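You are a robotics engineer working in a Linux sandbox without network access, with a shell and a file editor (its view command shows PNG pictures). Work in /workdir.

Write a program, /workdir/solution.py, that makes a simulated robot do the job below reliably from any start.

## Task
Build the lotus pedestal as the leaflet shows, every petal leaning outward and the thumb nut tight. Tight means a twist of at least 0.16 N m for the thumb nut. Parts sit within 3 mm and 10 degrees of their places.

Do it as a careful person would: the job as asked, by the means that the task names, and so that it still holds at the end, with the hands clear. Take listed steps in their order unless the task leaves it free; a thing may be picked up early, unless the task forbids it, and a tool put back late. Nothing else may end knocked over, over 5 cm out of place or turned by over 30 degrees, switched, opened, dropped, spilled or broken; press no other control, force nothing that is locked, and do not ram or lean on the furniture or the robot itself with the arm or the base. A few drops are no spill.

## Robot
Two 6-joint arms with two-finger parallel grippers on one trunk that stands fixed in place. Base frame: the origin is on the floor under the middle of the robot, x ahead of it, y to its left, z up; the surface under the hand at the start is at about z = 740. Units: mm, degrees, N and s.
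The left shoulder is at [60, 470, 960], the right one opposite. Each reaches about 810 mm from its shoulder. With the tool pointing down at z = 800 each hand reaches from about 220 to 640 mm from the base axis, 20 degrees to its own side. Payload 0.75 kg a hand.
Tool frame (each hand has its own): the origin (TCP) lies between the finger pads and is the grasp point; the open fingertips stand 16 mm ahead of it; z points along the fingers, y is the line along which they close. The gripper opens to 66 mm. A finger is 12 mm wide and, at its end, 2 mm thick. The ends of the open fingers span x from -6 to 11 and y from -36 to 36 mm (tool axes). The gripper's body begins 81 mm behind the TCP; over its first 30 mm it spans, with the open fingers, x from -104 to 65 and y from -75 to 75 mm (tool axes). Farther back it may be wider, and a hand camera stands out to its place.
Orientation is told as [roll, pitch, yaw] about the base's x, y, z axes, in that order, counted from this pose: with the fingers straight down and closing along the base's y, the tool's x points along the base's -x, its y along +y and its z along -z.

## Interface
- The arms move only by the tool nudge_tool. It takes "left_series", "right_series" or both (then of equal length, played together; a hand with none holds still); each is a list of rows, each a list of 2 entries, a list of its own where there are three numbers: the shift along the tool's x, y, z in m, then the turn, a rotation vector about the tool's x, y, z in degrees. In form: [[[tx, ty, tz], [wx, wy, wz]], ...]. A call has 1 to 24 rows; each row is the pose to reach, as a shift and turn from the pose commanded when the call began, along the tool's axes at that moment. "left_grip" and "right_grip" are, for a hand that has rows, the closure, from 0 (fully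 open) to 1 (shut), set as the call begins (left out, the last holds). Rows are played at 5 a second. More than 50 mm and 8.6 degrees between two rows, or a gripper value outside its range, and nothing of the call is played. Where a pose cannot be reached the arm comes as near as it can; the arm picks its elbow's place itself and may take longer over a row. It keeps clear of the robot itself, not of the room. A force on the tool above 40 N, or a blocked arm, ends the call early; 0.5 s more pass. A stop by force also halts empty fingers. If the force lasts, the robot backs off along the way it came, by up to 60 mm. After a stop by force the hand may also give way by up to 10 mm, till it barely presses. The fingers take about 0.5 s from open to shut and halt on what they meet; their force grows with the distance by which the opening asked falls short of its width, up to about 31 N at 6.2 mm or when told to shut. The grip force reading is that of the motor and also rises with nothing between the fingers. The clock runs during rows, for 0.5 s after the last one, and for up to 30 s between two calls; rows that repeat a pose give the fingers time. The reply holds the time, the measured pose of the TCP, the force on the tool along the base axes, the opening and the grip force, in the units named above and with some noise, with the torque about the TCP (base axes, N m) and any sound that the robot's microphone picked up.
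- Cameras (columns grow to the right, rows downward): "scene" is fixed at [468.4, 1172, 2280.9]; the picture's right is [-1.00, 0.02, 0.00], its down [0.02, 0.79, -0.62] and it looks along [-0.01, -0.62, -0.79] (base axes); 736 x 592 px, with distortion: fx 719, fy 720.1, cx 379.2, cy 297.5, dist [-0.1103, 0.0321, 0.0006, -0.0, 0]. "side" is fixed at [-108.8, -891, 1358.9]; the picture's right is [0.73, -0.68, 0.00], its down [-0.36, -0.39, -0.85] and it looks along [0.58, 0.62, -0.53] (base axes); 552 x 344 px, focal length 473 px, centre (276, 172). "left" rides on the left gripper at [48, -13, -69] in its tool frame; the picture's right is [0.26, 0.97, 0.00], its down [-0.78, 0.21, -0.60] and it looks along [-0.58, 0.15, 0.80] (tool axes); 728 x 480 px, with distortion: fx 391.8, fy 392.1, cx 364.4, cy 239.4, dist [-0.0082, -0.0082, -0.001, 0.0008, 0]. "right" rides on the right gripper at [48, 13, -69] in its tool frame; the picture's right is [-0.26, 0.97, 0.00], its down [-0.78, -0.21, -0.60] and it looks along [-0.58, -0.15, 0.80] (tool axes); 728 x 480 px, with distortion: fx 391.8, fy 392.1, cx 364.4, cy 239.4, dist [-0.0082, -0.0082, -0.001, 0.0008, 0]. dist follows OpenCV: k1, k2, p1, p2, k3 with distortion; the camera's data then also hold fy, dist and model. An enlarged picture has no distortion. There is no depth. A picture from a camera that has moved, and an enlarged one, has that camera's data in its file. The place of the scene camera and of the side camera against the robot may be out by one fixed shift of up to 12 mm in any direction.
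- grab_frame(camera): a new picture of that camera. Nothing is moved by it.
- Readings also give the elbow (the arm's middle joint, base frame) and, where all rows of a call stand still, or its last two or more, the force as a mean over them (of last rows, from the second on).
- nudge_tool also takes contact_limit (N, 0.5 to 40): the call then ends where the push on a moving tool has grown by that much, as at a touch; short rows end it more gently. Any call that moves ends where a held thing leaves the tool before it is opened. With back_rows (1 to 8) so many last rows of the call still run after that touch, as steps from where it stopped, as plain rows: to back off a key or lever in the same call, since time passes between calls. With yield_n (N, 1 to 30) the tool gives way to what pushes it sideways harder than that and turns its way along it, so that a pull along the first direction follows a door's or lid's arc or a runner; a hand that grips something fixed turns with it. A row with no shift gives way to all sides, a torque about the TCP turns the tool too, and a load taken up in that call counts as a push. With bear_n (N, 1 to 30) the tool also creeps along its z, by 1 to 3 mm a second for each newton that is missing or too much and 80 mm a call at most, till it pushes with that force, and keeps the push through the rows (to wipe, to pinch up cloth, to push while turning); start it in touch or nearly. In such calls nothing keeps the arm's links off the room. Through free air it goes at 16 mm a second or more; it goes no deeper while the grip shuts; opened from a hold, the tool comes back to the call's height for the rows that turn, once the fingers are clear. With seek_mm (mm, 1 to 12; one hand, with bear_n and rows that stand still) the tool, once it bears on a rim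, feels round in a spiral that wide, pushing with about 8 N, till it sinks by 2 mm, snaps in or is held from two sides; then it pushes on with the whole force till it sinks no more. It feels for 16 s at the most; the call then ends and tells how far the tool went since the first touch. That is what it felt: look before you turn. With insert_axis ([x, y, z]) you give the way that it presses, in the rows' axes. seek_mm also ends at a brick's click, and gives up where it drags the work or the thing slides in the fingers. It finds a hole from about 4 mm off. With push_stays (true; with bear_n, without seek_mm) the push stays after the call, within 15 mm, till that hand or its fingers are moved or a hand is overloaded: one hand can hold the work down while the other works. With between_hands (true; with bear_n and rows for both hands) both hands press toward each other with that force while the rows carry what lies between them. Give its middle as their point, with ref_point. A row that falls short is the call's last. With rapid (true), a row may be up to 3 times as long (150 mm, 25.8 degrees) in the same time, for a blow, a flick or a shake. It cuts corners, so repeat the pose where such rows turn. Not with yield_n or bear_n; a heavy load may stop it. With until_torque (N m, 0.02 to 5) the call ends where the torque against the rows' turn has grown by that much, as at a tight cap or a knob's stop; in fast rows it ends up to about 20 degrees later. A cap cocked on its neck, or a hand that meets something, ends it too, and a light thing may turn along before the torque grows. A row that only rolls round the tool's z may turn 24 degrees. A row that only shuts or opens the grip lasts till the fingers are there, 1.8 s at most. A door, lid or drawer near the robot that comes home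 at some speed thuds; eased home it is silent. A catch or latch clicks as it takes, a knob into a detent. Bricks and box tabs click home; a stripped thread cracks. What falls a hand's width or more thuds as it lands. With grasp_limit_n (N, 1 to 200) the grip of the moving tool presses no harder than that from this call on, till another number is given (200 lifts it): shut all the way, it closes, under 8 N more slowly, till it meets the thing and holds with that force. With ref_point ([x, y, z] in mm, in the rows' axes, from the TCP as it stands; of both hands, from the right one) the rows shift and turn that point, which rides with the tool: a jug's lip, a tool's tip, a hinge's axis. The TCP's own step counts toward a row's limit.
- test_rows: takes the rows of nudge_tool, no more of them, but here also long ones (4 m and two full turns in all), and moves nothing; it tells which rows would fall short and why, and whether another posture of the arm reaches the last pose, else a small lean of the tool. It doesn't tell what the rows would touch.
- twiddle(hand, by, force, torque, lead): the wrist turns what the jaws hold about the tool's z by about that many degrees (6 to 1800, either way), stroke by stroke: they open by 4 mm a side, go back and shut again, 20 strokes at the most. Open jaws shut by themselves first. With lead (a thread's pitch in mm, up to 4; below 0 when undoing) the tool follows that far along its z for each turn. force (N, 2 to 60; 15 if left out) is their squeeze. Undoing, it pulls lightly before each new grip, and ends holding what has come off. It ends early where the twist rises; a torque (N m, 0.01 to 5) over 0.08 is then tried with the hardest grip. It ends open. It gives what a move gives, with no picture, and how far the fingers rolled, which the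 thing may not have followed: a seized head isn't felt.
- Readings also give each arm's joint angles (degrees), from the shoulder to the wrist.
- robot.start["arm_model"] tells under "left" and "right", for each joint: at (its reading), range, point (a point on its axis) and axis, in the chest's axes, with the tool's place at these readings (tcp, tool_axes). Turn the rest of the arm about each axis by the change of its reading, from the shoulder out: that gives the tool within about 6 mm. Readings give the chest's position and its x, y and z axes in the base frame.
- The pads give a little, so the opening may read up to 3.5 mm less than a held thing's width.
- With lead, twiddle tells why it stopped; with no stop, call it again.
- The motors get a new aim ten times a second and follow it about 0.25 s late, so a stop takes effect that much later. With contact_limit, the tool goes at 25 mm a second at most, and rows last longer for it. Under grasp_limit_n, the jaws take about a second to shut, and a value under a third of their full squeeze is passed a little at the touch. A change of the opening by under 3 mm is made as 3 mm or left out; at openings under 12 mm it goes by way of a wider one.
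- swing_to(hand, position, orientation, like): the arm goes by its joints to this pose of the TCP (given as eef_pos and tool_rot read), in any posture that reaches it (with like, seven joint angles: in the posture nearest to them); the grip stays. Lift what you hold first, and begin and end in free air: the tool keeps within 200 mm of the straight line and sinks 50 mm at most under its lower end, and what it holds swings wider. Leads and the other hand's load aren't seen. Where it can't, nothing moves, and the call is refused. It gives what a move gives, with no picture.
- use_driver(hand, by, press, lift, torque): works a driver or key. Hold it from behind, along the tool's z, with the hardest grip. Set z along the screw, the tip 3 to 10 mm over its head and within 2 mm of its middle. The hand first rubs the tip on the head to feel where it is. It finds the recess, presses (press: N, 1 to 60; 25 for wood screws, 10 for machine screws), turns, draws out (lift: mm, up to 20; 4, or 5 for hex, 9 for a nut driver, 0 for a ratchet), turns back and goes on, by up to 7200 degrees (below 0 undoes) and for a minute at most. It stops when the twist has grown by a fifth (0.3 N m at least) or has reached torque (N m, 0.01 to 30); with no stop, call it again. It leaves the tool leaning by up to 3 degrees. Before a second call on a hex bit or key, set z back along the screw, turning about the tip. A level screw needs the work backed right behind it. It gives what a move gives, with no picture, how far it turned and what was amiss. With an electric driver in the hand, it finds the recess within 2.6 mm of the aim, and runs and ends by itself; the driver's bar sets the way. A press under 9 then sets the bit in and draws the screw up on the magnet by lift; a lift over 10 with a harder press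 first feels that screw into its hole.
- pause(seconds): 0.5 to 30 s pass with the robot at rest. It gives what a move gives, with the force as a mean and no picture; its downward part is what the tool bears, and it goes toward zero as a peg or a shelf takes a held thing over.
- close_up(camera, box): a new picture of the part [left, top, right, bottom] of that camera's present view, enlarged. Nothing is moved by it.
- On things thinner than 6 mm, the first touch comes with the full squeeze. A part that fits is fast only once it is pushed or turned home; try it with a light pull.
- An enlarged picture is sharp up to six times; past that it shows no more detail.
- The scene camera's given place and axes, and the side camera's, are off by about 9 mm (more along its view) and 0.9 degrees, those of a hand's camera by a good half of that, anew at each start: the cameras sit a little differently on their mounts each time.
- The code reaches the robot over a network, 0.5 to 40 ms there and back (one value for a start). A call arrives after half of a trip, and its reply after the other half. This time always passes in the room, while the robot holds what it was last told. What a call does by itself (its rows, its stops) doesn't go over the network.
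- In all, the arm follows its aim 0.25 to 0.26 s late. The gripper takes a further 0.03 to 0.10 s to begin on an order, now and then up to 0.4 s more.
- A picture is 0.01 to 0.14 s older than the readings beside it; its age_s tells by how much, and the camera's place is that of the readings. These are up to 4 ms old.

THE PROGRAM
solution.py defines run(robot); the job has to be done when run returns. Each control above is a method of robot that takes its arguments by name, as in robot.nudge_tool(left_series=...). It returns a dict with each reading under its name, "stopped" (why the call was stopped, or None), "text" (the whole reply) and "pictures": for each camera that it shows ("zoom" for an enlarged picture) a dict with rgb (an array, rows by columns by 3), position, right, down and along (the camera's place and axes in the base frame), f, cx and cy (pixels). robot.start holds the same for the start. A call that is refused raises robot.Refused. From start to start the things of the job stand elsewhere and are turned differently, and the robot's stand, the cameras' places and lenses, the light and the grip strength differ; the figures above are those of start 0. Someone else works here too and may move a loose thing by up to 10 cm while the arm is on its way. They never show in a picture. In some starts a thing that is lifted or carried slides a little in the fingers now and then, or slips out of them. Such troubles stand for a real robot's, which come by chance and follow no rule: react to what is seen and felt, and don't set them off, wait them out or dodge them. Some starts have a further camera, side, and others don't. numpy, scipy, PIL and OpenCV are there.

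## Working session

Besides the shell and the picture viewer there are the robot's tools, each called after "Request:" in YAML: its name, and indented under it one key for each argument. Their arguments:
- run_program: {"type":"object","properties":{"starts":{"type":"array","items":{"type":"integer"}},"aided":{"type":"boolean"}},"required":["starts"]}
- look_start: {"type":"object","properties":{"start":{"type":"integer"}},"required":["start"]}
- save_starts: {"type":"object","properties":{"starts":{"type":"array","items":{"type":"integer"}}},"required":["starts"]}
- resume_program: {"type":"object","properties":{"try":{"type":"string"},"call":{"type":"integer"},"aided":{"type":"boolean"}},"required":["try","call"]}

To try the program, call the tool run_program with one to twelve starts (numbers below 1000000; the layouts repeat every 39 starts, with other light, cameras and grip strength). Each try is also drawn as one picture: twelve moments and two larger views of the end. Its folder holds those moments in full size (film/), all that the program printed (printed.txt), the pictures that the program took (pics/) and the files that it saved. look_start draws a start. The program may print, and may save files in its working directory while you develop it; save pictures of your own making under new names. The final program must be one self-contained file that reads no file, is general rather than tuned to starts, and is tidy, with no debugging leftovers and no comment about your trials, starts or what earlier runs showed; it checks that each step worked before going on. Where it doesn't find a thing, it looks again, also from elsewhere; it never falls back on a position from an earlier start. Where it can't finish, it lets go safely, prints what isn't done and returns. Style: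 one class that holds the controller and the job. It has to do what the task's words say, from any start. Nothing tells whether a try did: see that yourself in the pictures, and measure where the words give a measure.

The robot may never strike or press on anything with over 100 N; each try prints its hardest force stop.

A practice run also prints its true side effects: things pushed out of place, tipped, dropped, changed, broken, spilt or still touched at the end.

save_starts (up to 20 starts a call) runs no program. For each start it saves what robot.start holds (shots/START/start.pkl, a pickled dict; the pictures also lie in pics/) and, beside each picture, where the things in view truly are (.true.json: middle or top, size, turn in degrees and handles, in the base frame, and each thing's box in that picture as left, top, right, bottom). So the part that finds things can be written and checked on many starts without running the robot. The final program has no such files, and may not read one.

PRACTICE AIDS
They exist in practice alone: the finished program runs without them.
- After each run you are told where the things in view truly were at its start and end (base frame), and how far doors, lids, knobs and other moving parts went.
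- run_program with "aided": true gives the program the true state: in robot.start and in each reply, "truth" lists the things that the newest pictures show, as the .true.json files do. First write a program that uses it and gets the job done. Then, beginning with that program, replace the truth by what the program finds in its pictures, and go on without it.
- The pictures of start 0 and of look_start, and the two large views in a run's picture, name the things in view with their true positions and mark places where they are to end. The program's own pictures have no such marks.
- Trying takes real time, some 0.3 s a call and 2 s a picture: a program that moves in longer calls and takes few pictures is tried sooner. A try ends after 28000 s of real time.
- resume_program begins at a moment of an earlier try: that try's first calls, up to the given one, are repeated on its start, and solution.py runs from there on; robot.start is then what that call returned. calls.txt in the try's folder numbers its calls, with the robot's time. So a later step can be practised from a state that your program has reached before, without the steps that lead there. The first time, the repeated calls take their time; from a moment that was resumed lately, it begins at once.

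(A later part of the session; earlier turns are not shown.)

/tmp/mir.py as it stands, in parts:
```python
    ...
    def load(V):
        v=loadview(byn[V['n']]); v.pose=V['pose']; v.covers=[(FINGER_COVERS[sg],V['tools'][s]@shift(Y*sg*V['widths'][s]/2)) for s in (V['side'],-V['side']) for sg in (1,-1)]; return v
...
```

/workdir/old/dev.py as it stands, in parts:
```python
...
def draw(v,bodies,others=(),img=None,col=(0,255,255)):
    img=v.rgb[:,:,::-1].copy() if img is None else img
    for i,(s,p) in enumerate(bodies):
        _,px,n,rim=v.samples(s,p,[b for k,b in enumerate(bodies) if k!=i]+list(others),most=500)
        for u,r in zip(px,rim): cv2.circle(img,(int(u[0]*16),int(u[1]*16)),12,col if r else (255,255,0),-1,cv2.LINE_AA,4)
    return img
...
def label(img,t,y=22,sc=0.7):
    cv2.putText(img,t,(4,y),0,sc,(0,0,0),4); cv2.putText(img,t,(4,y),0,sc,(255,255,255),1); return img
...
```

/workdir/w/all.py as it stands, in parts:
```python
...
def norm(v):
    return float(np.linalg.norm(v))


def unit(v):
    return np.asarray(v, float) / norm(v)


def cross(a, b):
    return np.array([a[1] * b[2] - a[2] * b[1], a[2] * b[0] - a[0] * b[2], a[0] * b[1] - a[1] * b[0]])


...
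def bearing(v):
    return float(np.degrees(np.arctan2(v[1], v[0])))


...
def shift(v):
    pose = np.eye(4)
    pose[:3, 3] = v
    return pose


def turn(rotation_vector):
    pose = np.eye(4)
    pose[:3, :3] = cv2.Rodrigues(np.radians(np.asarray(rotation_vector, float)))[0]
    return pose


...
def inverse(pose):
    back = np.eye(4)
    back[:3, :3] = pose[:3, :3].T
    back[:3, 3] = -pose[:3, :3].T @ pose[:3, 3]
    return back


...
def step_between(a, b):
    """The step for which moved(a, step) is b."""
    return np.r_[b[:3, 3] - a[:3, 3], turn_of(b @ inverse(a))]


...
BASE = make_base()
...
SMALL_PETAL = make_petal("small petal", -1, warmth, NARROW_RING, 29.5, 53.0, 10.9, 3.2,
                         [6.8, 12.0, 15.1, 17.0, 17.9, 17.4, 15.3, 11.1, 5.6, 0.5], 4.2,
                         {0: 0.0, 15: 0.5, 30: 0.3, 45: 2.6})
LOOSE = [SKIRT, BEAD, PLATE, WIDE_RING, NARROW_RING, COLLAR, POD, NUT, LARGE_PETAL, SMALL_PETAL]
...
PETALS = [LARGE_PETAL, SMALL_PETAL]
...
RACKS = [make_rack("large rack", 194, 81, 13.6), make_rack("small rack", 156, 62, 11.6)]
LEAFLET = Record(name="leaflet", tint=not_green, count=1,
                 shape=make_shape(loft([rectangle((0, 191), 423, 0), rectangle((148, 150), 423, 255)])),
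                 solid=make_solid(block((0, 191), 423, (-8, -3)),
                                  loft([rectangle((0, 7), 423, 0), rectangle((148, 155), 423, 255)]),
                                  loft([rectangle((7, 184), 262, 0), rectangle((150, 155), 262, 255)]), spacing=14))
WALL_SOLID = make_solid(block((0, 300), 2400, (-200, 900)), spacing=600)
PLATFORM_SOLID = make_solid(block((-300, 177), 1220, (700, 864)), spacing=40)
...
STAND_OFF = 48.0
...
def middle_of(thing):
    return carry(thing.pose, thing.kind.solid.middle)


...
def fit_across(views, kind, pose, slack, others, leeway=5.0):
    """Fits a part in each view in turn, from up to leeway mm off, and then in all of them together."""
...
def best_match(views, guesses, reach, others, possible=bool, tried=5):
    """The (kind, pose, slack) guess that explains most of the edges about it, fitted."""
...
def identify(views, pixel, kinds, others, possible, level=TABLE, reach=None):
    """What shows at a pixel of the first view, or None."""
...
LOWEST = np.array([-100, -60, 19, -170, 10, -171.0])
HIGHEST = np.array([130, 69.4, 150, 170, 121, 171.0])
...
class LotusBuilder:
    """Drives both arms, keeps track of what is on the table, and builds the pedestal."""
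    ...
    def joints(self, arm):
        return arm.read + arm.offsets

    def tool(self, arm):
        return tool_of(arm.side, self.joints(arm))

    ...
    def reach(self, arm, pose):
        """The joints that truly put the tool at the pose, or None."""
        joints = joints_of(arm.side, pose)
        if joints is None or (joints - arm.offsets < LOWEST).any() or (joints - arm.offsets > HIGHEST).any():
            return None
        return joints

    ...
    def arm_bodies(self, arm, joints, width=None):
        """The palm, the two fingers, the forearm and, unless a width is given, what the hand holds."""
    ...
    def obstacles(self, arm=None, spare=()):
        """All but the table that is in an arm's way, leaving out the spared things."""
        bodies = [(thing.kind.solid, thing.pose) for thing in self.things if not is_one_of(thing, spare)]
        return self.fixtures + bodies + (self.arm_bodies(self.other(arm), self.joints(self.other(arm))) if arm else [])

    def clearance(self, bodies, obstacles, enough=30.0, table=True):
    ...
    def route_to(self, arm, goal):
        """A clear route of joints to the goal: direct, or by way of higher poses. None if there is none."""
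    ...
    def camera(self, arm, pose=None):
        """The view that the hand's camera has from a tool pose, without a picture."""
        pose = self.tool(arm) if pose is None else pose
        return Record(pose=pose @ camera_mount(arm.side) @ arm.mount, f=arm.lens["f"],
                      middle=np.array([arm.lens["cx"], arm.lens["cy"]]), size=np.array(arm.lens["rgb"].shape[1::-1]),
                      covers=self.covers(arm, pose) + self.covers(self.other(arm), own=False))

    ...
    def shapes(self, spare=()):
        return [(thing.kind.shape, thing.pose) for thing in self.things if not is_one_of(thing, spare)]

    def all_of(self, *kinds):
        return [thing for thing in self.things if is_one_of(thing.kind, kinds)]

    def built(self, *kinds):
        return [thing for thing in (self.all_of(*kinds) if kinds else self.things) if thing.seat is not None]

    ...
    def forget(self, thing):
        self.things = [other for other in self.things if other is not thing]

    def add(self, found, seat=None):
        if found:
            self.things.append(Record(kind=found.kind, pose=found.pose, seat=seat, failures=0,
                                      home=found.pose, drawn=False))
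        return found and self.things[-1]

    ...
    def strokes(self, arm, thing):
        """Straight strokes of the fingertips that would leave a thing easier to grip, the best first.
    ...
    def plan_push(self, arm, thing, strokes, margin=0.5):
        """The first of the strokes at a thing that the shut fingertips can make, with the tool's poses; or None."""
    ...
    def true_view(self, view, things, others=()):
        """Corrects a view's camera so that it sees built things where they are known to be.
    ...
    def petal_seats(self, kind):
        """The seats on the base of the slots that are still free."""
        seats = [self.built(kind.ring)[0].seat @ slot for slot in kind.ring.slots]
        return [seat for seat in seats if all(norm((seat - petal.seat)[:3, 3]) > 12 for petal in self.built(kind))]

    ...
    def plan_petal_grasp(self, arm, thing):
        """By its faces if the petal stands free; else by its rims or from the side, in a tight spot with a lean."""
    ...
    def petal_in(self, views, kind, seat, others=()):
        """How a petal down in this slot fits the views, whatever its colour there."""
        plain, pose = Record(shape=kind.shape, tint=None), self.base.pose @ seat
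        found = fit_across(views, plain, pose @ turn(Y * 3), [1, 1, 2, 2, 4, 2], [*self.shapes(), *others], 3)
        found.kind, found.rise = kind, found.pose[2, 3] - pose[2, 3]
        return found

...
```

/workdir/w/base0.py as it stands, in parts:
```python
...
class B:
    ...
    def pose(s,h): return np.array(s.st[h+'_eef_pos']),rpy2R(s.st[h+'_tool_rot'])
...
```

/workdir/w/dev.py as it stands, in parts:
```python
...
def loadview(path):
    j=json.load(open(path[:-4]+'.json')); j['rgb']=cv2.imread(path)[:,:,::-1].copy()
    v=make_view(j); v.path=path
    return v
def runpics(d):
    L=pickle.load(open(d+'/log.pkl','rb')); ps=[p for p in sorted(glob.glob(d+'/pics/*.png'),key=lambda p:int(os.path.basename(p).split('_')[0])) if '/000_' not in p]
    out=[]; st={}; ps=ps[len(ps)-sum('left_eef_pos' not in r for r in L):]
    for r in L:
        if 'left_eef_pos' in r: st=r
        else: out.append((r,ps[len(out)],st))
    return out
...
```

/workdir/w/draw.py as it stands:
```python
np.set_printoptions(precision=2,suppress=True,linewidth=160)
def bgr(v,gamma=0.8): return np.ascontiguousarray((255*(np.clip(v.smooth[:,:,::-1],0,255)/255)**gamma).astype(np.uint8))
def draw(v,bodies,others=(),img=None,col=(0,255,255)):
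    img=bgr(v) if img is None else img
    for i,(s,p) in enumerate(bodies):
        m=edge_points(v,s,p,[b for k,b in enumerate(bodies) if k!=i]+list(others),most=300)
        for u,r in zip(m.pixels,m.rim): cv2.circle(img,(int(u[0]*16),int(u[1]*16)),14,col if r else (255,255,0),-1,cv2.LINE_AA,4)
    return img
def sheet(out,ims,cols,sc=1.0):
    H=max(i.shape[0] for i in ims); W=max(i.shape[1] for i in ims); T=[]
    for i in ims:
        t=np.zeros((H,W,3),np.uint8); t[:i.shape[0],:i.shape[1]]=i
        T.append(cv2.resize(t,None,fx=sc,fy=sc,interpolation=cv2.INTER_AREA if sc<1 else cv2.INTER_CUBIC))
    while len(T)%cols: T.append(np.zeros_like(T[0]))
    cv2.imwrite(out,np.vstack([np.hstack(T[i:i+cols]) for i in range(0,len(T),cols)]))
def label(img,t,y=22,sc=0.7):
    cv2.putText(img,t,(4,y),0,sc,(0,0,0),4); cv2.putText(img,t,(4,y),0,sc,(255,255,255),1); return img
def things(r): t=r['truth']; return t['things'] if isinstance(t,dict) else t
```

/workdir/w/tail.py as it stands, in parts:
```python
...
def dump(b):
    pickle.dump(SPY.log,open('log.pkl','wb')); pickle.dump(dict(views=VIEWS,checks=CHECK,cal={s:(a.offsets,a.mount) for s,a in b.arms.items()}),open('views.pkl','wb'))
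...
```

```bash
cd /workdir && cat > w/off.py <<'E'
exec(open('/workdir/w/dev.py').read())
import re
KINDS={k.name:k for k in [BASE,LEAFLET,*RACKS,*LOOSE]}
ST=pickle.load(open('/workdir/shots/0/start.pkl','rb'))
class Dummy:
    start=ST; Refused=KeyError
def builder(W):
    b=LotusBuilder(Dummy)
    b.things=[Record(kind=KINDS[n],pose=p,home=p,drawn=False,seat=s,failures=0) for n,p,s in W['things']]; b.base=b.all_of(BASE)[0]; b.table,b.table_size=W['table'],W['table_size']
    b.fixtures=[(WALL_SOLID,b.table),(PLATFORM_SOLID,np.eye(4))]
    for s,a in b.arms.items():
        vars(a).update(W['arms'][s]); l=W['loads'].get(s); a.load=l and Record(kind=KINDS[l[0]],hold=l[1],width=l[2],final=l[3],tries=0)
    return b
class Run:
    def __init__(s,d):
        s.d=d; s.V={v['n']:v for v in pickle.load(open(d+'/views.pkl','rb'))['views']}; s.P={r['n']:p for r,p,_ in runpics(d)}; s.log=open(d+'/log.txt').read().split('\n')
    def at(s,n):
        V=s.V[n]; b=builder(V['before']); v=loadview(s.P[n]); arm=b.arms[V['side']]
        v.side,v.read,v.covers,v.pose=arm.side,arm.read,b.camera(arm).covers,V['pose']
        return b,v
def mont(ims,cols,out='/tmp/m.png',sc=0.5):
    ims=[cv2.resize(i,(int(728*sc),int(480*sc)),interpolation=cv2.INTER_AREA) for i in ims]
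    while len(ims)%cols: ims.append(ims[0]*0)
    cv2.imwrite(out,np.vstack([np.hstack(ims[i:i+cols]) for i in range(0,len(ims),cols)]))
E
cat > w/o1.py <<'E'
exec(open('/workdir/w/off.py').read())
rows=[]
for d in sorted(glob.glob('runs/029_*')+glob.glob('runs/035_*')):
    log=open(d+'/log.txt').read().split('\n')
    for i,l in enumerate(log):
        if 'stands_on_ring' in l:
            n=int(l[1:].split()[0]); sup=float(re.search(r'sup=(\S+)',log[i-1]).group(1))
            after=[x for x in log[i:i+12] if 'petal_in' in x]
            j=i
            while 'peck' not in log[j]: j-=1
            k=j
            while 'measure_load' not in log[k]: k-=1
            dips=sum('settle' in x for x in log[k:j])
            rows.append((sup,d,n,l.split()[-1],after[0].split('->')[1] if after else '',dips))
rows.sort(); pickle.dump(rows,open('/tmp/rows.pkl','wb'))
print(len(rows),np.histogram([r[0] for r in rows],[0,.3,.4,.5,.55,.6,.7,.8,1])[0],np.bincount([r[5] for r in rows]))
print([r for r in rows if r[3]=='True']); print([r for r in rows if r[4] and float(r[4].split()[0][4:])<0.56])
ims=[]
for sup,d,n,res,after,dips in rows[:16]:
    b,v=Run(d).at(n); arm=b.arms[-v.side]; kind=arm.load.kind; held=b.tool(arm)@arm.load.hold
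    seat=min(b.petal_seats(kind),key=lambda s:norm((b.base.pose@s-held)[:3,3])); pose=b.base.pose@seat
    b.true_view(v,b.built(BASE,kind.ring,*PETALS),[(kind.shape,pose)])
    f=b.petal_in([v],kind,seat); g=fit_across([v],kind,held,[2,2,2,4,4,4],b.shapes())
    print(d,n,sup,res,after,dips,'| %.2f held %.2f'%(f.support,g.support),np.round(step_between(pose,g.pose),1))
    ims.append(label(draw(v,[(kind.shape,f.pose)]),f'{d[5:]} {n} {f.support:.2f}'))
mont(ims,4,sc=0.62)
E
time python3 w/o1.py
```

```text
245 [ 3 11 11 17 23 59 84 37] [  0 208  29   3   2   0   2   0   0   0   1]
[]
[(0.29, 'runs/035_start34', 781, 'False', ' sup=0.50 share=0.56 rise=-0.7', 1), (0.34, 'runs/029_start25', 588, 'False', ' sup=0.55 share=0.71 rise=-0.1', 1), (0.34, 'runs/035_start31', 359, 'False', ' sup=0.51 share=0.49 rise=-0.2', 1), (0.46, 'runs/029_start30', 574, 'False', ' sup=0.52 share=0.62 rise=-0.0', 1), (0.47, 'runs/029_start7', 394, 'False', ' sup=0.48 share=0.57 rise=-0.8', 2), (0.48, 'runs/035_start31', 454, 'False', ' sup=0.50 share=0.56 rise=-0.2', 1), (0.48, 'runs/035_start5', 638, 'False', ' sup=0.54 share=0.63 rise=0.2', 1), (0.5, 'runs/035_start38', 522, 'False', ' sup=0.54 share=0.64 rise=-0.0', 1), (0.52, 'runs/035_start5', 276, 'False', ' sup=0.53 share=0.53 rise=0.8', 2), (0.52, 'runs/035_start6', 439, 'False', ' sup=0.53 share=0.58 rise=-0.6', 1), (0.53, 'runs/029_start19', 512, 'False', ' sup=0.53 share=0.60 rise=-0.4', 1), (0.55, 'runs/029_start27', 385, 'False', ' sup=0.51 share=0.52 rise=-0.5', 1), (0.56, 'runs/035_start5', 321, 'False', ' sup=0.54 share=0.61 rise=0.2', 2), (0.57, 'runs/035_start6', 989, 'False', ' sup=0.54 share=0.61 rise=-0.5', 1), (0.58, 'runs/029_start19', 833, 'False', ' sup=0.55 share=0.61 rise=0.2', 2), (0.58, 'runs/035_start14', 366, 'False',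 ' sup=0.54 share=0.64 rise=-0.2', 6), (0.62, 'runs/035_start35', 1083, 'False', ' sup=0.55 share=0.53 rise=-0.5', 1), (0.65, 'runs/029_start25', 1058, 'False', ' sup=0.53 share=0.52 rise=-0.5', 1), (0.67, 'runs/035_start7', 973, 'False', ' sup=0.54 share=0.53 rise=-0.2', 1)]
runs/035_start38 307 0.24 False  sup=0.71 share=0.60 rise=-0.0 1 | 0.24 held 0.71 [ 0.3  0.2 -0.5 -0.2 -0.1  0.9]
runs/029_start25 274 0.27 False  sup=0.63 share=0.66 rise=-0.4 4 | 0.27 held 0.52 [ 0.2  0.2 -0.7  2.2  2.4  1. ]
runs/035_start34 781 0.29 False  sup=0.50 share=0.56 rise=-0.7 1 | 0.29 held 0.56 [-1.7 -0.  -0.6  1.4  3.4 -1.1]
runs/029_start17 326 0.31 False  sup=0.59 share=0.70 rise=0.4 1 | 0.31 held 0.58 [ 1.  -0.1 -0.6 -1.5 -0.3  0.4]
runs/035_start38 660 0.31 False  sup=0.73 share=0.69 rise=-0.2 1 | 0.31 held 0.75 [ 0.7 -0.3 -0.2 -0.8 -0.3 -1. ]
runs/035_start31 943 0.32 False  sup=0.62 share=0.49 rise=0.2 1 | 0.32 held 0.67 [ 0.7 -0.5  0.3 -0.4 -0.1  0.4]
runs/029_start25 588 0.34 False  sup=0.55 share=0.71 rise=-0.1 1 | 0.34 held 0.62 [-0.5 -0.1  0.1 -0.4  0.9 -1.4]
runs/035_start14 207 0.34 False  sup=0.69 share=0.75 rise=-0.2 1 | 0.34 held 0.63 [-1.1  0.4  0.7 -0.8  0.1  0.4]
runs/035_start31 359 0.34 False  sup=0.51 share=0.49 rise=-0.2 1 | 0.34 held 0.51 [-0.2  0.2 -0.2  0.9  0.8  1. ]
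runs/035_start6 213 0.35 False  sup=0.64 share=0.47 rise=0.1 1 | 0.35 held 0.54 [ 1.9 -0.8 -1.2 -1.1  1.1  1. ]
runs/029_start7 238 0.36 False  sup=0.60 share=0.72 rise=-0.0 1 | 0.36 held 0.57 [-0.9  0.8  0.4  0.2  0.9  1.1]
runs/035_start7 307 0.36 False  sup=0.69 share=0.50 rise=-0.4 1 | 0.36 held 0.55 [ 1.7  0.2 -1.4  1.3  1.2  1.8]
runs/035_start36 309 0.37 False  sup=0.61 share=0.67 rise=0.2 2 | 0.37 held 0.63 [-1.  -0.1  0.6  3.6  1.6  3.3]
runs/029_start23 541 0.38 False  sup=0.62 share=0.74 rise=0.1 1 | 0.38 held 0.65 [ 0.1 -0.3  0.  -0.7  0.9 -1.4]
runs/029_start29 606 0.44 False  sup=0.63 share=0.62 rise=0.7 1 | 0.44 held 0.49 [ 0.9 -0.5 -0.2 -1.1  0.4  1. ]
runs/029_start29 732 0.44 False  sup=0.68 share=0.72 rise=0.8 1 | 0.44 held 0.72 [ 0.5  0.9 -0.4  0.8  0.6 -1.6]
real	0m2.484s
user	0m2.403s
sys	0m0.080s
```

View /tmp/m.png

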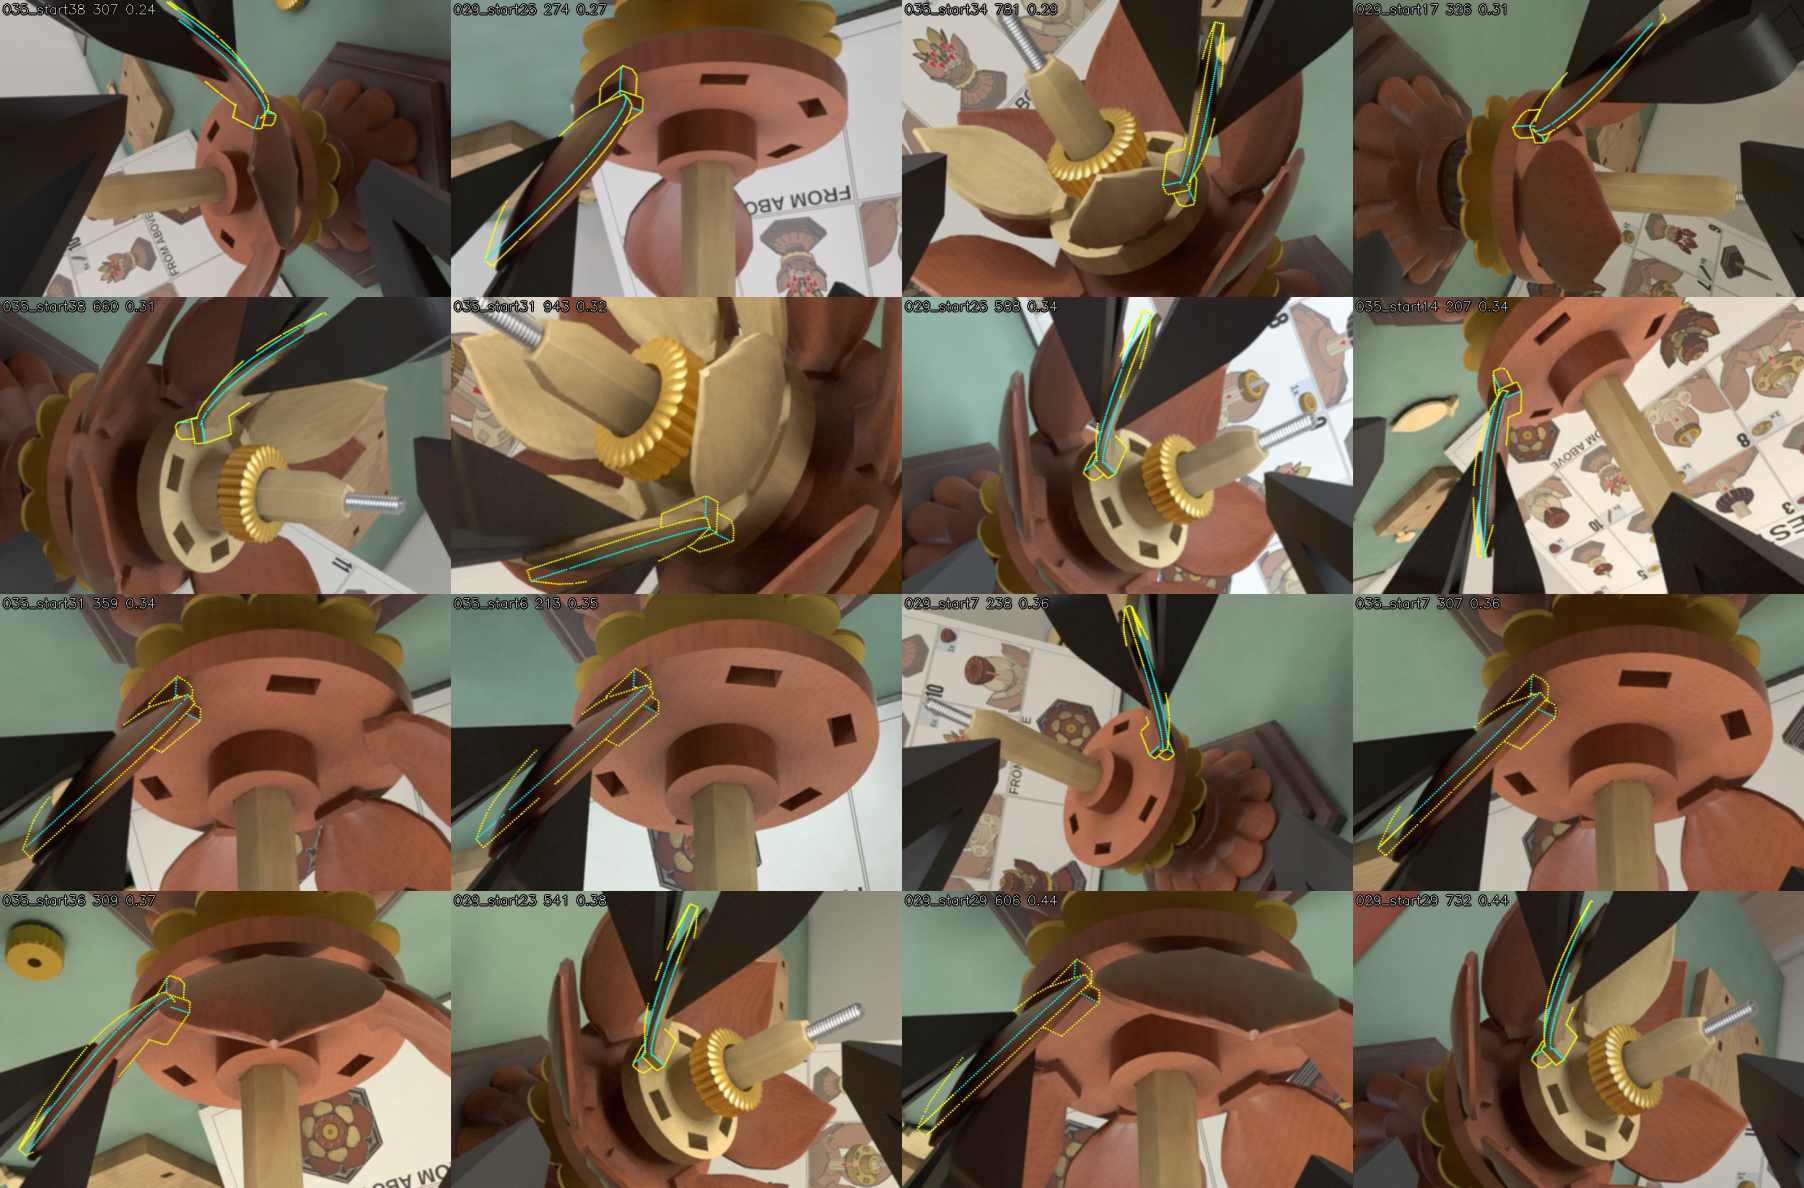

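```bash
cd /workdir && cat > w/o2.py <<'E'
exec(open('/workdir/w/off.py').read())
rows=pickle.load(open('/tmp/rows.pkl','rb')); R={}; out=[]
for sup,d,n,res,after,dips in rows:
    r=R.get(d) or R.setdefault(d,Run(d))
    b,v=r.at(n); arm=b.arms[-v.side]; kind=arm.load.kind; held=b.tool(arm)@arm.load.hold
    seat=min(b.petal_seats(kind),key=lambda s:norm((b.base.pose@s-held)[:3,3])); pose=b.base.pose@seat
    def score(v):
        b.true_view(v,b.built(BASE,kind.ring,*PETALS),[(kind.shape,pose)])
        f=b.petal_in([v],kind,seat); g=fit_across([v],kind,held,[2,2,2,4,4,4],b.shapes(),3); h=fit_across([v],kind,pose,[1,1,1,2,3,2],b.shapes(),3)
        return f.support,g.support,h.support,norm((g.pose-pose)[:3,3]),g.share
    pos=score(v)
    m=max(k for k in r.V if k<n); b2,v2=r.at(m); v2.covers=v.covers+v2.covers
    j=b.joints(arm)-arm.offsets
    out.append((*pos,*score(v2),np.minimum(j-LOWEST,HIGHEST-j).min(),np.minimum(j-LOWEST,HIGHEST-j).argmin(),dips))
out=np.array(out); np.set_printoptions(precision=2,suppress=True,linewidth=170)
for name,o in (('in',out[:,:5]),('hover',out[:,5:10])):
    for i,t in enumerate(('sunk','held','seat')): print(name,t,np.percentile(o[:,i],[0,1,3,10,50,90,97,100]))
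    print(name,'max',np.percentile(o[:,:3].max(1),[0,1,3,10,50,90,97,100]),'off',np.percentile(o[:,3],[10,50,90,100]),'share',np.percentile(o[:,4],[0,10,50]))
print(out[np.argsort(out[:,10])[:14],10:].T)
E
time python3 w/o2.py
for s in 036_start39 036_start40 036_start46 036_start49 036_start44 037_start57 037_start55; do t=$(grep -m1 "missed its slot\|down in its slot" runs/$s/printed.txt | awk '{print $3}'); echo -n "$s $t: "; awk -v t=$t '$2>=t-50 && $2<=t+1{printf "%s%.1f ", substr($4,1,1), $2-p} {p=$2}' runs/$s/calls.txt | sed 's/n//g'; echo; done
```

```text
in sunk [0.24 0.29 0.34 0.5  0.69 0.82 0.85 0.92]
in held [0.29 0.48 0.52 0.56 0.71 0.81 0.85 0.92]
in seat [0.46 0.49 0.52 0.57 0.7  0.81 0.84 0.92]
in max [0.51 0.52 0.54 0.59 0.71 0.82 0.86 0.92] off [0.46 0.99 1.95 3.45] share [0.11 0.28 0.42]
hover sunk [0.05 0.07 0.07 0.1  0.17 0.25 0.34 0.54]
hover held [0.03 0.05 0.07 0.08 0.15 0.24 0.3  0.45]
hover seat [0.03 0.04 0.06 0.08 0.13 0.21 0.24 0.29]
hover max [0.05 0.07 0.08 0.11 0.18 0.27 0.41 0.54] off [0.52 1.08 1.88 3.31] share [0.14 0.29 0.41]
[[0.42 0.49 2.3  2.62 2.98 3.7  4.01 4.31 4.49 4.51 4.52 4.72 4.81 4.89]
 [4.   4.   5.   4.   5.   5.   4.   4.   5.   5.   4.   4.   4.   5.  ]
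 [1.   1.   1.   1.   6.   1.   1.   1.   1.   1.   1.   1.   1.   1.  ]]
036_start39 365: 1.9 c0.0 5.4 1.7 1.0 2.4 c0.0 3.8 c0.0 1.4 0.8 0.7 0.8 0.7 0.8 0.7 1.4 0.7 0.8 0.7 0.8 0.7 0.8 0.7 0.7 0.8 0.7 0.8 0.7 0.8 0.7 0.9 0.7 1.0 0.7 0.8 0.9 1.0 0.7 0.8 0.7 0.8 0.7 0.8 0.7 0.8 0.7 0.8 0.7 0.9 0.8 1.4 p1.0 
036_start40 1366: 5.2 0.9 2.6 c0.0 5.4 2.7 c0.0 1.5 0.9 0.7 1.3 0.9 0.7 1.5 1.1 1.7 1.1 1.5 1.0 0.7 0.7 1.5 1.1 1.5 0.9 0.7 0.7 1.5 0.9 1.4 1.1 1.3 0.9 1.3 0.9 0.7 0.7 1.5 1.4 p1.0 
036_start46 1518: 1.5 0.9 c0.0 1.6 c0.0 4.0 0.9 2.0 c0.0 4.0 c0.0 1.6 0.7 0.7 1.3 0.9 1.3 1.2 0.7 0.7 1.3 0.9 0.7 1.4 1.1 1.7 1.1 0.7 1.3 1.0 1.3 1.1 1.3 1.1 0.8 1.5 1.1 0.7 0.7 1.6 0.9 1.5 1.3 p1.0 
036_start49 985: 1.0 c0.0 1.8 c0.1 3.5 0.9 2.3 c0.1 3.5 c0.1 1.9 0.7 0.8 1.6 1.1 1.4 1.3 0.8 0.7 1.6 1.1 1.4 1.1 1.6 1.1 1.4 1.2 0.7 1.4 1.1 0.8 1.3 1.2 0.7 0.8 1.5 1.2 1.3 1.2 1.3 1.4 p1.0 
036_start44 622: 3.0 c0.0 1.0 1.5 0.8 0.9 1.0 1.5 0.7 c0.1 3.5 c0.1 4.2 1.0 2.2 c0.1 8.1 2.1 c0.1 1.8 1.3 1.2 0.7 1.3 1.2 0.7 1.4 1.1 c0.0 1.1 1.5 c0.0 3.2 c0.1 3.2 c0.0 
037_start57 1184: 1.3 c0.0 2.1 c0.0 5.3 1.0 4.2 c0.0 5.3 1.9 c0.1 1.5 1.4 0.9 0.7 0.7 1.5 1.2 1.3 0.9 1.3 0.9 1.4 1.1 1.3 0.9 1.4 0.9 1.3 0.9 1.4 0.9 1.3 1.1 0.8 1.3 1.3 
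037_start55 979: 5.3 1.3 c0.0 4.0 1.0 3.4 c0.0 5.2 c0.0 2.0 0.7 0.7 0.8 0.7 0.7 0.7 0.7 0.7 0.7 0.7 0.7 0.8 0.7 0.7 0.7 0.7 0.7 0.8 0.7 0.7 0.7 0.7 0.7 0.8 0.7 0.7 0.7 0.7 0.7 0.7 0.8 0.7 0.7 0.7 0.7 0.7 0.9 0.8 0.7 0.7 1.3 p1.0 
real	0m54.999s
user	0m52.857s
sys	0m0.439s
```

```bash
cd /workdir && cat > w/o3.py <<'E'
exec(open('/workdir/w/off.py').read())
np.set_printoptions(precision=2,suppress=True,linewidth=170)
ims=[]; res=[]
for d in sorted(glob.glob('runs/029_*')+glob.glob('runs/03[3-5]_*')):
    try: r=Run(d)
    except Exception as e: continue
    for n,V in r.V.items():
        if V['tag']!='unplug': continue
        b,v=r.at(n); arm=b.arms[v.side]; kind=arm.load.kind; hp=b.tool(arm)@arm.load.hold; held=[(kind.shape,hp)]
        rack=min(b.all_of(*RACKS),key=lambda k:norm(middle_of(k)-hp[:3,3]))
        slot=min((rack.pose@s for s in rack.kind.slots),key=lambda s:norm((s-hp)[:3,3])); rise=shift(Z*(hp-slot)[2,3]); slot=shift(slot[:3,3])
        axis=unit(cross(Z,middle_of(rack)-slot[:3,3]))
        poses=[rack.pose]+[rise@slot@turn(axis*sag)@inverse(slot)@rack.pose for sag in (0,4,8,12)]
        F=[fit_across([v],rack.kind,p,[3,3,1.5,1.5,1.5,3],b.shapes([rack])+held) for p in poses]
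        jam=any('jams' in l and abs(int(l[1:].split()[0])-n)<6 for l in r.log if l[:1]=='[')
        res.append((F[0].support,d,n))
        print(d[5:],n,'JAM' if jam else '   ','rise %.0f'%rise[2,3],np.array([f.support for f in F]),'len %.0f'%F[0].length,step_between(rack.pose,F[0].pose).round(1))
        ims.append((F[0].support,label(draw(v,[(rack.kind.shape,F[0].pose)]),f'{d[5:]} {n} {F[0].support:.2f}')))
ims.sort(key=lambda x:x[0]); mont([i for _,i in ims[:12]],4,sc=0.62)
E
time python3 w/o3.py; grep -n "def make_rack\|RACKS =" -A14 src/c_parts.py | head -50
```

```text
029_start17 272     rise 19 [0.74 0.14 0.13 0.15 0.1 ] len 601 [0. 0. 0. 0. 0. 0.]
029_start17 309     rise 20 [0.96 0.1  0.11 0.12 0.07] len 830 [-1.9  1.3 -0.4 -0.4  0.2 -0.1]
029_start19 310     rise 20 [0.97 0.82 0.66 0.75 0.89] len 556 [-0.2 -0.1  0.6 -0.2  0.7 -0.2]
029_start23 197     rise 22 [0.93 0.69 0.73 0.72 0.76] len 1251 [-0.6  0.3 -0.   0.2  0.4  0.2]
029_start23 287     rise 21 [0.89 0.02 0.06 0.11 0.1 ] len 738 [0. 0. 0. 0. 0. 0.]
029_start23 321     rise 21 [0.96 0.06 0.05 0.06 0.12] len 807 [-0.1  0.2 -0.6 -0.4  0.1 -0.3]
029_start28 415     rise 22 [0.91 0.17 0.04 0.04 0.03] len 779 [1.2 0.6 1.6 0.2 2.5 0.5]
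029_start30 691     rise 24 [0.88 0.09 0.46 0.46 0.55] len 933 [-0.9 -1.5  0.9 -0.   0.5  0.1]
029_start7 253     rise 23 [0.97 0.22 0.13 0.06 0.06] len 864 [ 2.1 -0.2  2.  -0.1  0.2 -0. ]
035_start14 716     rise 21 [0.97 0.04 0.13 0.13 0.08] len 1019 [-0.1 -1.9  1.  -0.1  0.3  0.8]
035_start23 243     rise 20 [0.79 0.7  0.83 0.84 0.8 ] len 1181 [ 0.8  6.8 12.8 -7.  -3.5  0.1]
035_start23 287     rise 22 [0.97 0.08 0.29 0.16 0.12] len 734 [0. 0. 0. 0. 0. 0.]
035_start23 326     rise 21 [0.95 0.13 0.15 0.15 0.19] len 834 [ 0.4  0.3 -0.5 -0.5  0.2  0. ]
035_start32 792     rise 23 [0.98 0.25 0.23 0.18 0.12] len 957 [ 0.6 -0.8  0.3 -0.2 -0.2  0.1]
035_start34 765     rise 21 [0.07 0.21 0.25 0.22 0.16] len 741 [0. 0. 0. 0. 0. 0.]
035_start35 999     rise 19 [0.59 0.13 0.15 0.08 0.1 ] len 438 [0. 0. 0. 0. 0. 0.]
035_start37 232     rise 18 [0.8  0.09 0.06 0.06 0.06] len 264 [0. 0. 0. 0. 0. 0.]
035_start5 417 JAM rise 14 [0.11 0.1  0.71 0.08 0.07] len 249 [0. 0. 0. 0. 0. 0.]
035_start5 440     rise 21 [0.34 0.02 0.11 0.11 0.11] len 259 [0. 0. 0. 0. 0. 0.]
035_start7 323     rise 24 [0.97 0.02 0.14 0.08 0.06] len 884 [ 0.6 -0.3  1.8 -0.3  0.1 -0.1]
87:def make_rack(name, width, pitch, slot_width):
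88-    """A plank with slots, in which petals stand leaning toward the robot."""
89-    slots = [upright([x, y, 17.5], 180) for x in (-22.2, 47.8) for y in (-pitch, 0, pitch)]
90-    plank = block(124, width, (0, 17.5))
91-    mouths = [mouth(carry(slot, rectangle(6.5, slot_width, 0.02))) for slot in slots]
92-    return Record(name=name, tint=warmth, count=1, slots=slots, size=(124, width), height=17.5,
93-                  shape=make_shape(plank, *mouths), solid=make_solid(plank, spacing=12))
94-
95-
96-BASE = make_base()
97-SKIRT = make_round("petal skirt", 1, redness, [turned_part(
98-    [(55.8, 0, 0.11), (55.8, 4, 0.11), (42, 15, 0.11), (28, 19, 0.11), (24, 19), (24, 30), (9.6, 30), (9.6, 0)], 72)],
99-    [(56, 9), (48, 19), (24, 30)], (48, 21), (47, 5, 31), 30)
100-BEAD = make_round("ribbed bead", 1, drabness, [turned_part(
101-    [(18, 0), (25, 4.6), (26.7, 11), (25, 17.4), (18, 22), (9.6, 22), (9.6, 0)])], [(27, 22)],
--
129:RACKS = [make_rack("large rack", 194, 81, 13.6), make_rack("small rack", 156, 62, 11.6)]
130-LEAFLET = Record(name="leaflet", tint=not_green, count=1,
131-                 shape=make_shape(loft([rectangle((0, 191), 423, 0), rectangle((148, 150), 423, 255)])),
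132-                 solid=make_solid(block((0, 191), 423, (-8, -3)),
133-                                  loft([rectangle((0, 7), 423, 0), rectangle((148, 155), 423, 255)]),
134-                                  loft([rectangle((7, 184), 262, 0), rectangle((150, 155), 262, 255)]), spacing=14))
135-WALL_SOLID = make_solid(block((0, 300), 2400, (-200, 900)), spacing=600)
136-PLATFORM_SOLID = make_solid(block((-300, 177), 1220, (700, 864)), spacing=40)
137-
138-
139-def make_finger(sign, margin=0.0):
140-    """The finger on the side of sign * y, with its tip's inner face at y = 0."""
141-    sections = [(-78, -17, 19, 7.5, 26.5), (-50, -26, 31, 6.8, 25.5), (-35, -20.5, 22, 5.3, 22),
142-                (16, -1.5, 9.3, 0, 1.8)]
143-    return loft([rectangle((x0 - margin, x1 + margin), (sign * (y0 - margin), sign * (y1 + margin)),
real	0m4.283s
user	0m4.219s
sys	0m0.057s
```

View /tmp/m.png

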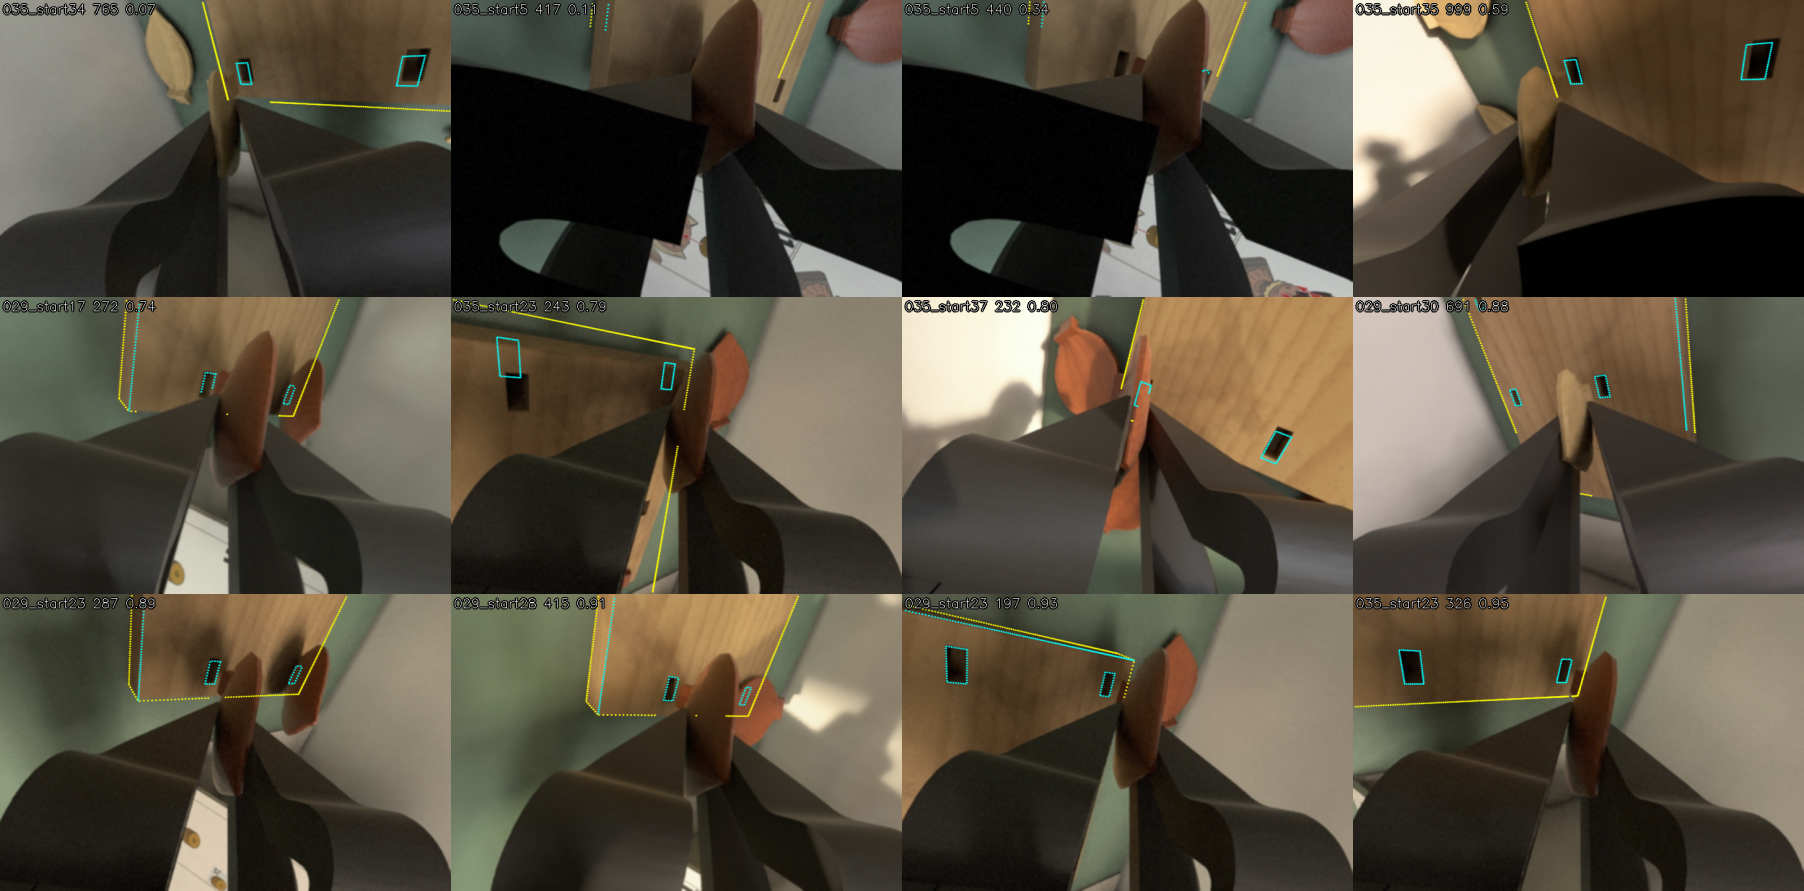

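```bash
cd /workdir && for f in runs/02[5-9]_*/log.txt runs/03[3-5]_*/log.txt; do awk -v f=$f '/> unplug/{u=1;k=$5 $6} u&&/measure_load/{print substr(f,6,12),k,$0;u=0}' $f; done | sed 's/measure_load//;s/  */ /g' | cut -c1-120 | tail -42; sed -n 50,86p src/c_parts.py; grep -n "def face_grasps" -A8 src/c_parts.py; grep -c "no way to the \(small\|large\) petal" runs/029_*/log.txt runs/03[45]_*/log.txt | grep -v ":0"; cat runs/037_start56/pics/851_right.json | cut -c1-200
```

```text
029_start17/ leftlarge [281 466s] left -> 0.77 [3.2 -2.4 -2.1 1.9 2.8 4.4]
029_start17/ leftlarge [320 558s] left -> 0.66 [1.7 -2.6 -1.7 1.1 0.6 0.9]
029_start19/ leftlarge [319 513s] left -> 0.69 [0.5 0.8 -1.7 -0.2 0.1 -2.4]
029_start23/ leftlarge [206 330s] left -> 0.70 [0.3 0.1 -2.3 1.4 0.9 3.3]
029_start23/ leftlarge [296 458s] left -> 0.77 [-1.0 -0.4 -1.9 1.7 0.5 0.1]
029_start23/ leftlarge [330 510s] left -> 0.76 [-1.4 0.1 -1.0 1.2 0.5 0.5]
029_start28/ leftlarge [424 677s] left -> 0.77 [-0.1 -1.3 -0.4 1.3 0.5 2.1]
029_start30/ rightsmall [700 1130s] right -> 0.86 [-0.9 0.5 -0.3 -0.0 0.4 -0.1]
029_start7/l leftlarge [262 430s] left -> 0.72 [-1.0 0.8 -0.3 1.8 0.6 1.7]
035_start14/ rightsmall [725 1176s] right -> 0.80 [1.2 -0.9 -0.3 0.3 -0.5 -3.2]
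035_start23/ leftlarge [252 398s] left -> 0.72 [0.8 -1.1 -2.1 1.4 2.0 2.8]
035_start23/ leftlarge [296 467s] left -> 0.75 [-1.6 -0.4 -2.4 1.4 0.2 -0.3]
035_start23/ leftlarge [335 523s] left -> 0.72 [0.5 0.3 -2.8 1.3 0.5 2.0]
035_start32/ rightsmall [802 1303s] right -> 0.80 [-0.3 -0.1 0.2 -0.2 0.1 -1.5]
035_start34/ rightsmall [775 1234s] right -> 0.70 [-1.4 0.1 -0.5 -1.6 0.6 0.8]
035_start35/ rightsmall [1009 1685s] right -> 0.71 [0.5 -0.0 -1.2 -1.2 -0.2 1.5]
035_start37/ leftlarge [241 422s] left -> 0.75 [-0.0 -0.6 -3.9 -1.7 0.2 -3.3]
035_start5/l leftlarge [449 772s] left -> 0.79 [0.1 -1.3 -2.1 1.2 1.1 2.9]
035_start7/l leftlarge [332 531s] left -> 0.75 [-0.5 2.1 -0.0 0.9 0.1 2.8]
                  radius=max(radius for radius, _ in hull), height=lows[-1], grip=grip, band=band)


def make_ring(name, side, tint, radius, hub, height, slot_radius, slot_width, slot_yaw):
    """A petal ring; its x is toward a flat of its bore, and a slot's x points outward."""
    slots = [turn(Z * (slot_yaw + 60 * k)) @ shift([slot_radius, 0, 14]) for k in range(6)]
    body = loft([circle(radius - 6, 0), circle(radius, 5), circle(radius, 14), circle(hub, 14),
                 circle(hub, height), hexagon(16.6, height, 36), hexagon(16.6, 0, 36)], closed=True)
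    mouths = [mouth(carry(slot, rectangle(6.5, slot_width, 0.02))) for slot in slots]
    band = (2 * radius, 12, 0) if radius < 32 else (radius - 6, 6.5, radius / 2 + 3)
    ring = make_round(name, side, tint, [body, *mouths], [(radius, 14), (hub, height)], (2 * hub, 17), band, 60)
    ring.slots = slots
    return ring


def make_petal(name, side, tint, ring, lean, length, tenon, offset, half_widths, keel, risks):
    """Its origin is under its shoulder, z is along its tenon and it leans toward x.

    In the blade's frame z runs to the tip, x out of the back, and the origin is where it is widest.
    risks tells, for each skew of the jaws across its rims, how likely they are to squeeze it out.
    """
    stations = np.array([-0.02, 0.1, 0.2, 0.31, 0.42, 0.54, 0.66, 0.78, 0.89, 1.0]) * length
    depths = 1.2 + keel * np.array([0.12, 0.62, 0.82, 0.95, 1.0, 0.96, 0.82, 0.6, 0.32, 0.0])
    blade = shift(Z * 4.3) @ turn(Y * lean) @ shift([offset, 0, stations[4]])
    rings = []
    for z, width, depth in zip(stations - stations[4], half_widths, depths):
        hollow, flank = 0.35 * (depth - 1.2) - 1.2, depth - 0.2 * (depth - 1.2)
        rings.append(carry(blade, [[-1.2, width, z], [hollow, 0, z], [-1.2, -width, z], [1.2, -width, z],
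                                   [flank, -width / 2, z], [depth, 0, z], [flank, width / 2, z], [1.2, width, z]]))
    shoulder = block(8.2, tenon + 5, (0, 4.3))
    peg = loft([rectangle(3.4, tenon - 2.4, -10.5), rectangle(5.8, tenon, -8.1), rectangle(5.8, tenon, 0)])
    return Record(name=name, side=side, tint=tint, count=6, ring=ring, lean=lean, blade=blade, risks=risks,
                  outline=(stations - stations[4], half_widths), keel=1.2 + keel, thickness=2.4 + 0.65 * keel,
                  shape=make_shape(loft(rings), shoulder, peg),
                  solid=make_solid(loft(rings), shoulder, peg, spacing=5))


247:def face_grasps(kind, swings=(0, 12, -12, 24, -24)):
248-    return [Record(hold=face_hold(kind, swing, flip), width=kind.thickness, spare=9, forces=(200,),
249-                   least=0.4 * kind.thickness, risk=0.0, style=(swing, flip), final=abs(swing) < 40,
250-                   cost=min(abs(swing) / 30, 1.5) ** 2)
251-            for swing in swings for flip in (0, 180)]
252-
253-
254-def final_grasps(kind):
255-    if is_one_of(kind, PETALS):
runs/029_start10/log.txt:1
runs/029_start23/log.txt:1
runs/035_start7/log.txt:1
{"position": [641.2, -194.9, 930.1], "right": [0.8129, -0.5657, 0.1388], "down": [-0.5771, -0.8144, 0.0604], "along": [0.0788, -0.1292, -0.9884], "f": 391.8, "cx": 364.4, "cy": 239.4, "fy": 392.1, "di
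```

```bash
cd /workdir && cat > w/o4.py <<'E'
exec(open('/workdir/w/off.py').read())
np.set_printoptions(precision=1,suppress=True,linewidth=170)
C=pickle.load(open('runs/029_start17/views.pkl','rb'))['checks']
ns=[n for n,W in C.items() if sum(t[0]=='small petal' and t[2] is not None for t in W['things'])>=3 and not W['loads']]
W=C[ns[0]]; b=builder(W)
for t in b.things:
    if t.seat is None: print(t.kind.name,middle_of(t),round(bearing(t.pose[:2,0])))
print(b.table[:3,3],b.base.pose[:3,3])
v=loadview('runs/037_start56/pics/851_right.png'); arm=b.arms[-1]
rack=b.all_of(RACKS[1])[0]
g=best_match([v],[(rack.kind,rack.pose,[8,8,8,3,3,6])],40,[]); print(g.support,step_between(rack.pose,g.pose))
v.pose=rack.pose@inverse(g.pose)@v.pose
f=identify([v],np.array([410,115.]),[SMALL_PETAL],[],bool); print(f.support,middle_of(f),bearing(f.pose[:2,0]))
pickle.dump((W,f.pose),open('/tmp/w56.pkl','wb'))
for t in b.all_of(SMALL_PETAL):
    if t.seat is None: b.forget(t)
thing=b.add(f)
for dx,dy in((0,0),(2,0),(-2,0),(0,2),(0,-2),(3,3),(-3,-3)):
    thing.pose=shift([dx,dy,0])@f.pose
    t0=time.time(); g=b.plan_petal_grasp(arm,thing); print((dx,dy),g and (g.style,round(g.risk,1),round(g.room,1),round(g.cost,1)),round(time.time()-t0,1),end=' ')
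    if g:
        goal=b.reach(arm,g.pose@shift(-Z*STAND_OFF)); print('gap66',b.clearance(b.arm_bodies(arm,goal,66),b.obstacles(arm)),'route',b.route_to(arm,goal) is not None,goal,end=' ')
    s=b.plan_push(arm,thing,b.strokes(arm,thing))
    if s:
        goal=b.reach(arm,s.poses[0]@shift(-Z*40)); print('push',round(s.worth),'gap',arm.width,b.clearance(b.arm_bodies(arm,goal),b.obstacles(arm)),'route',b.route_to(arm,goal) is not None,goal,end='')
    print()
E
time python3 w/o4.py; awk '$2>=1275 && $2<=1312{printf "%s:%s%.1f ", $1,substr($4,1,1), $2-p} {p=$2}' runs/037_start56/calls.txt
```

```text
791:n1.5 792:n2.8 793:g0.0 794:n5.0 795:g0.1 796:n7.1 797:p1.0 798:n4.2 799:g0.0 800:n4.9 801:g0.0 802:n3.3 803:p1.0 804:n4.0 805:g0.0 Traceback (most recent call last):
  File "/workdir/w/o4.py", line 5, in <module>
    W=C[ns[0]]; b=builder(W)
        ~~^^^
IndexError: list index out of range

real	0m0.297s
user	0m0.362s
sys	0m0.035s
```

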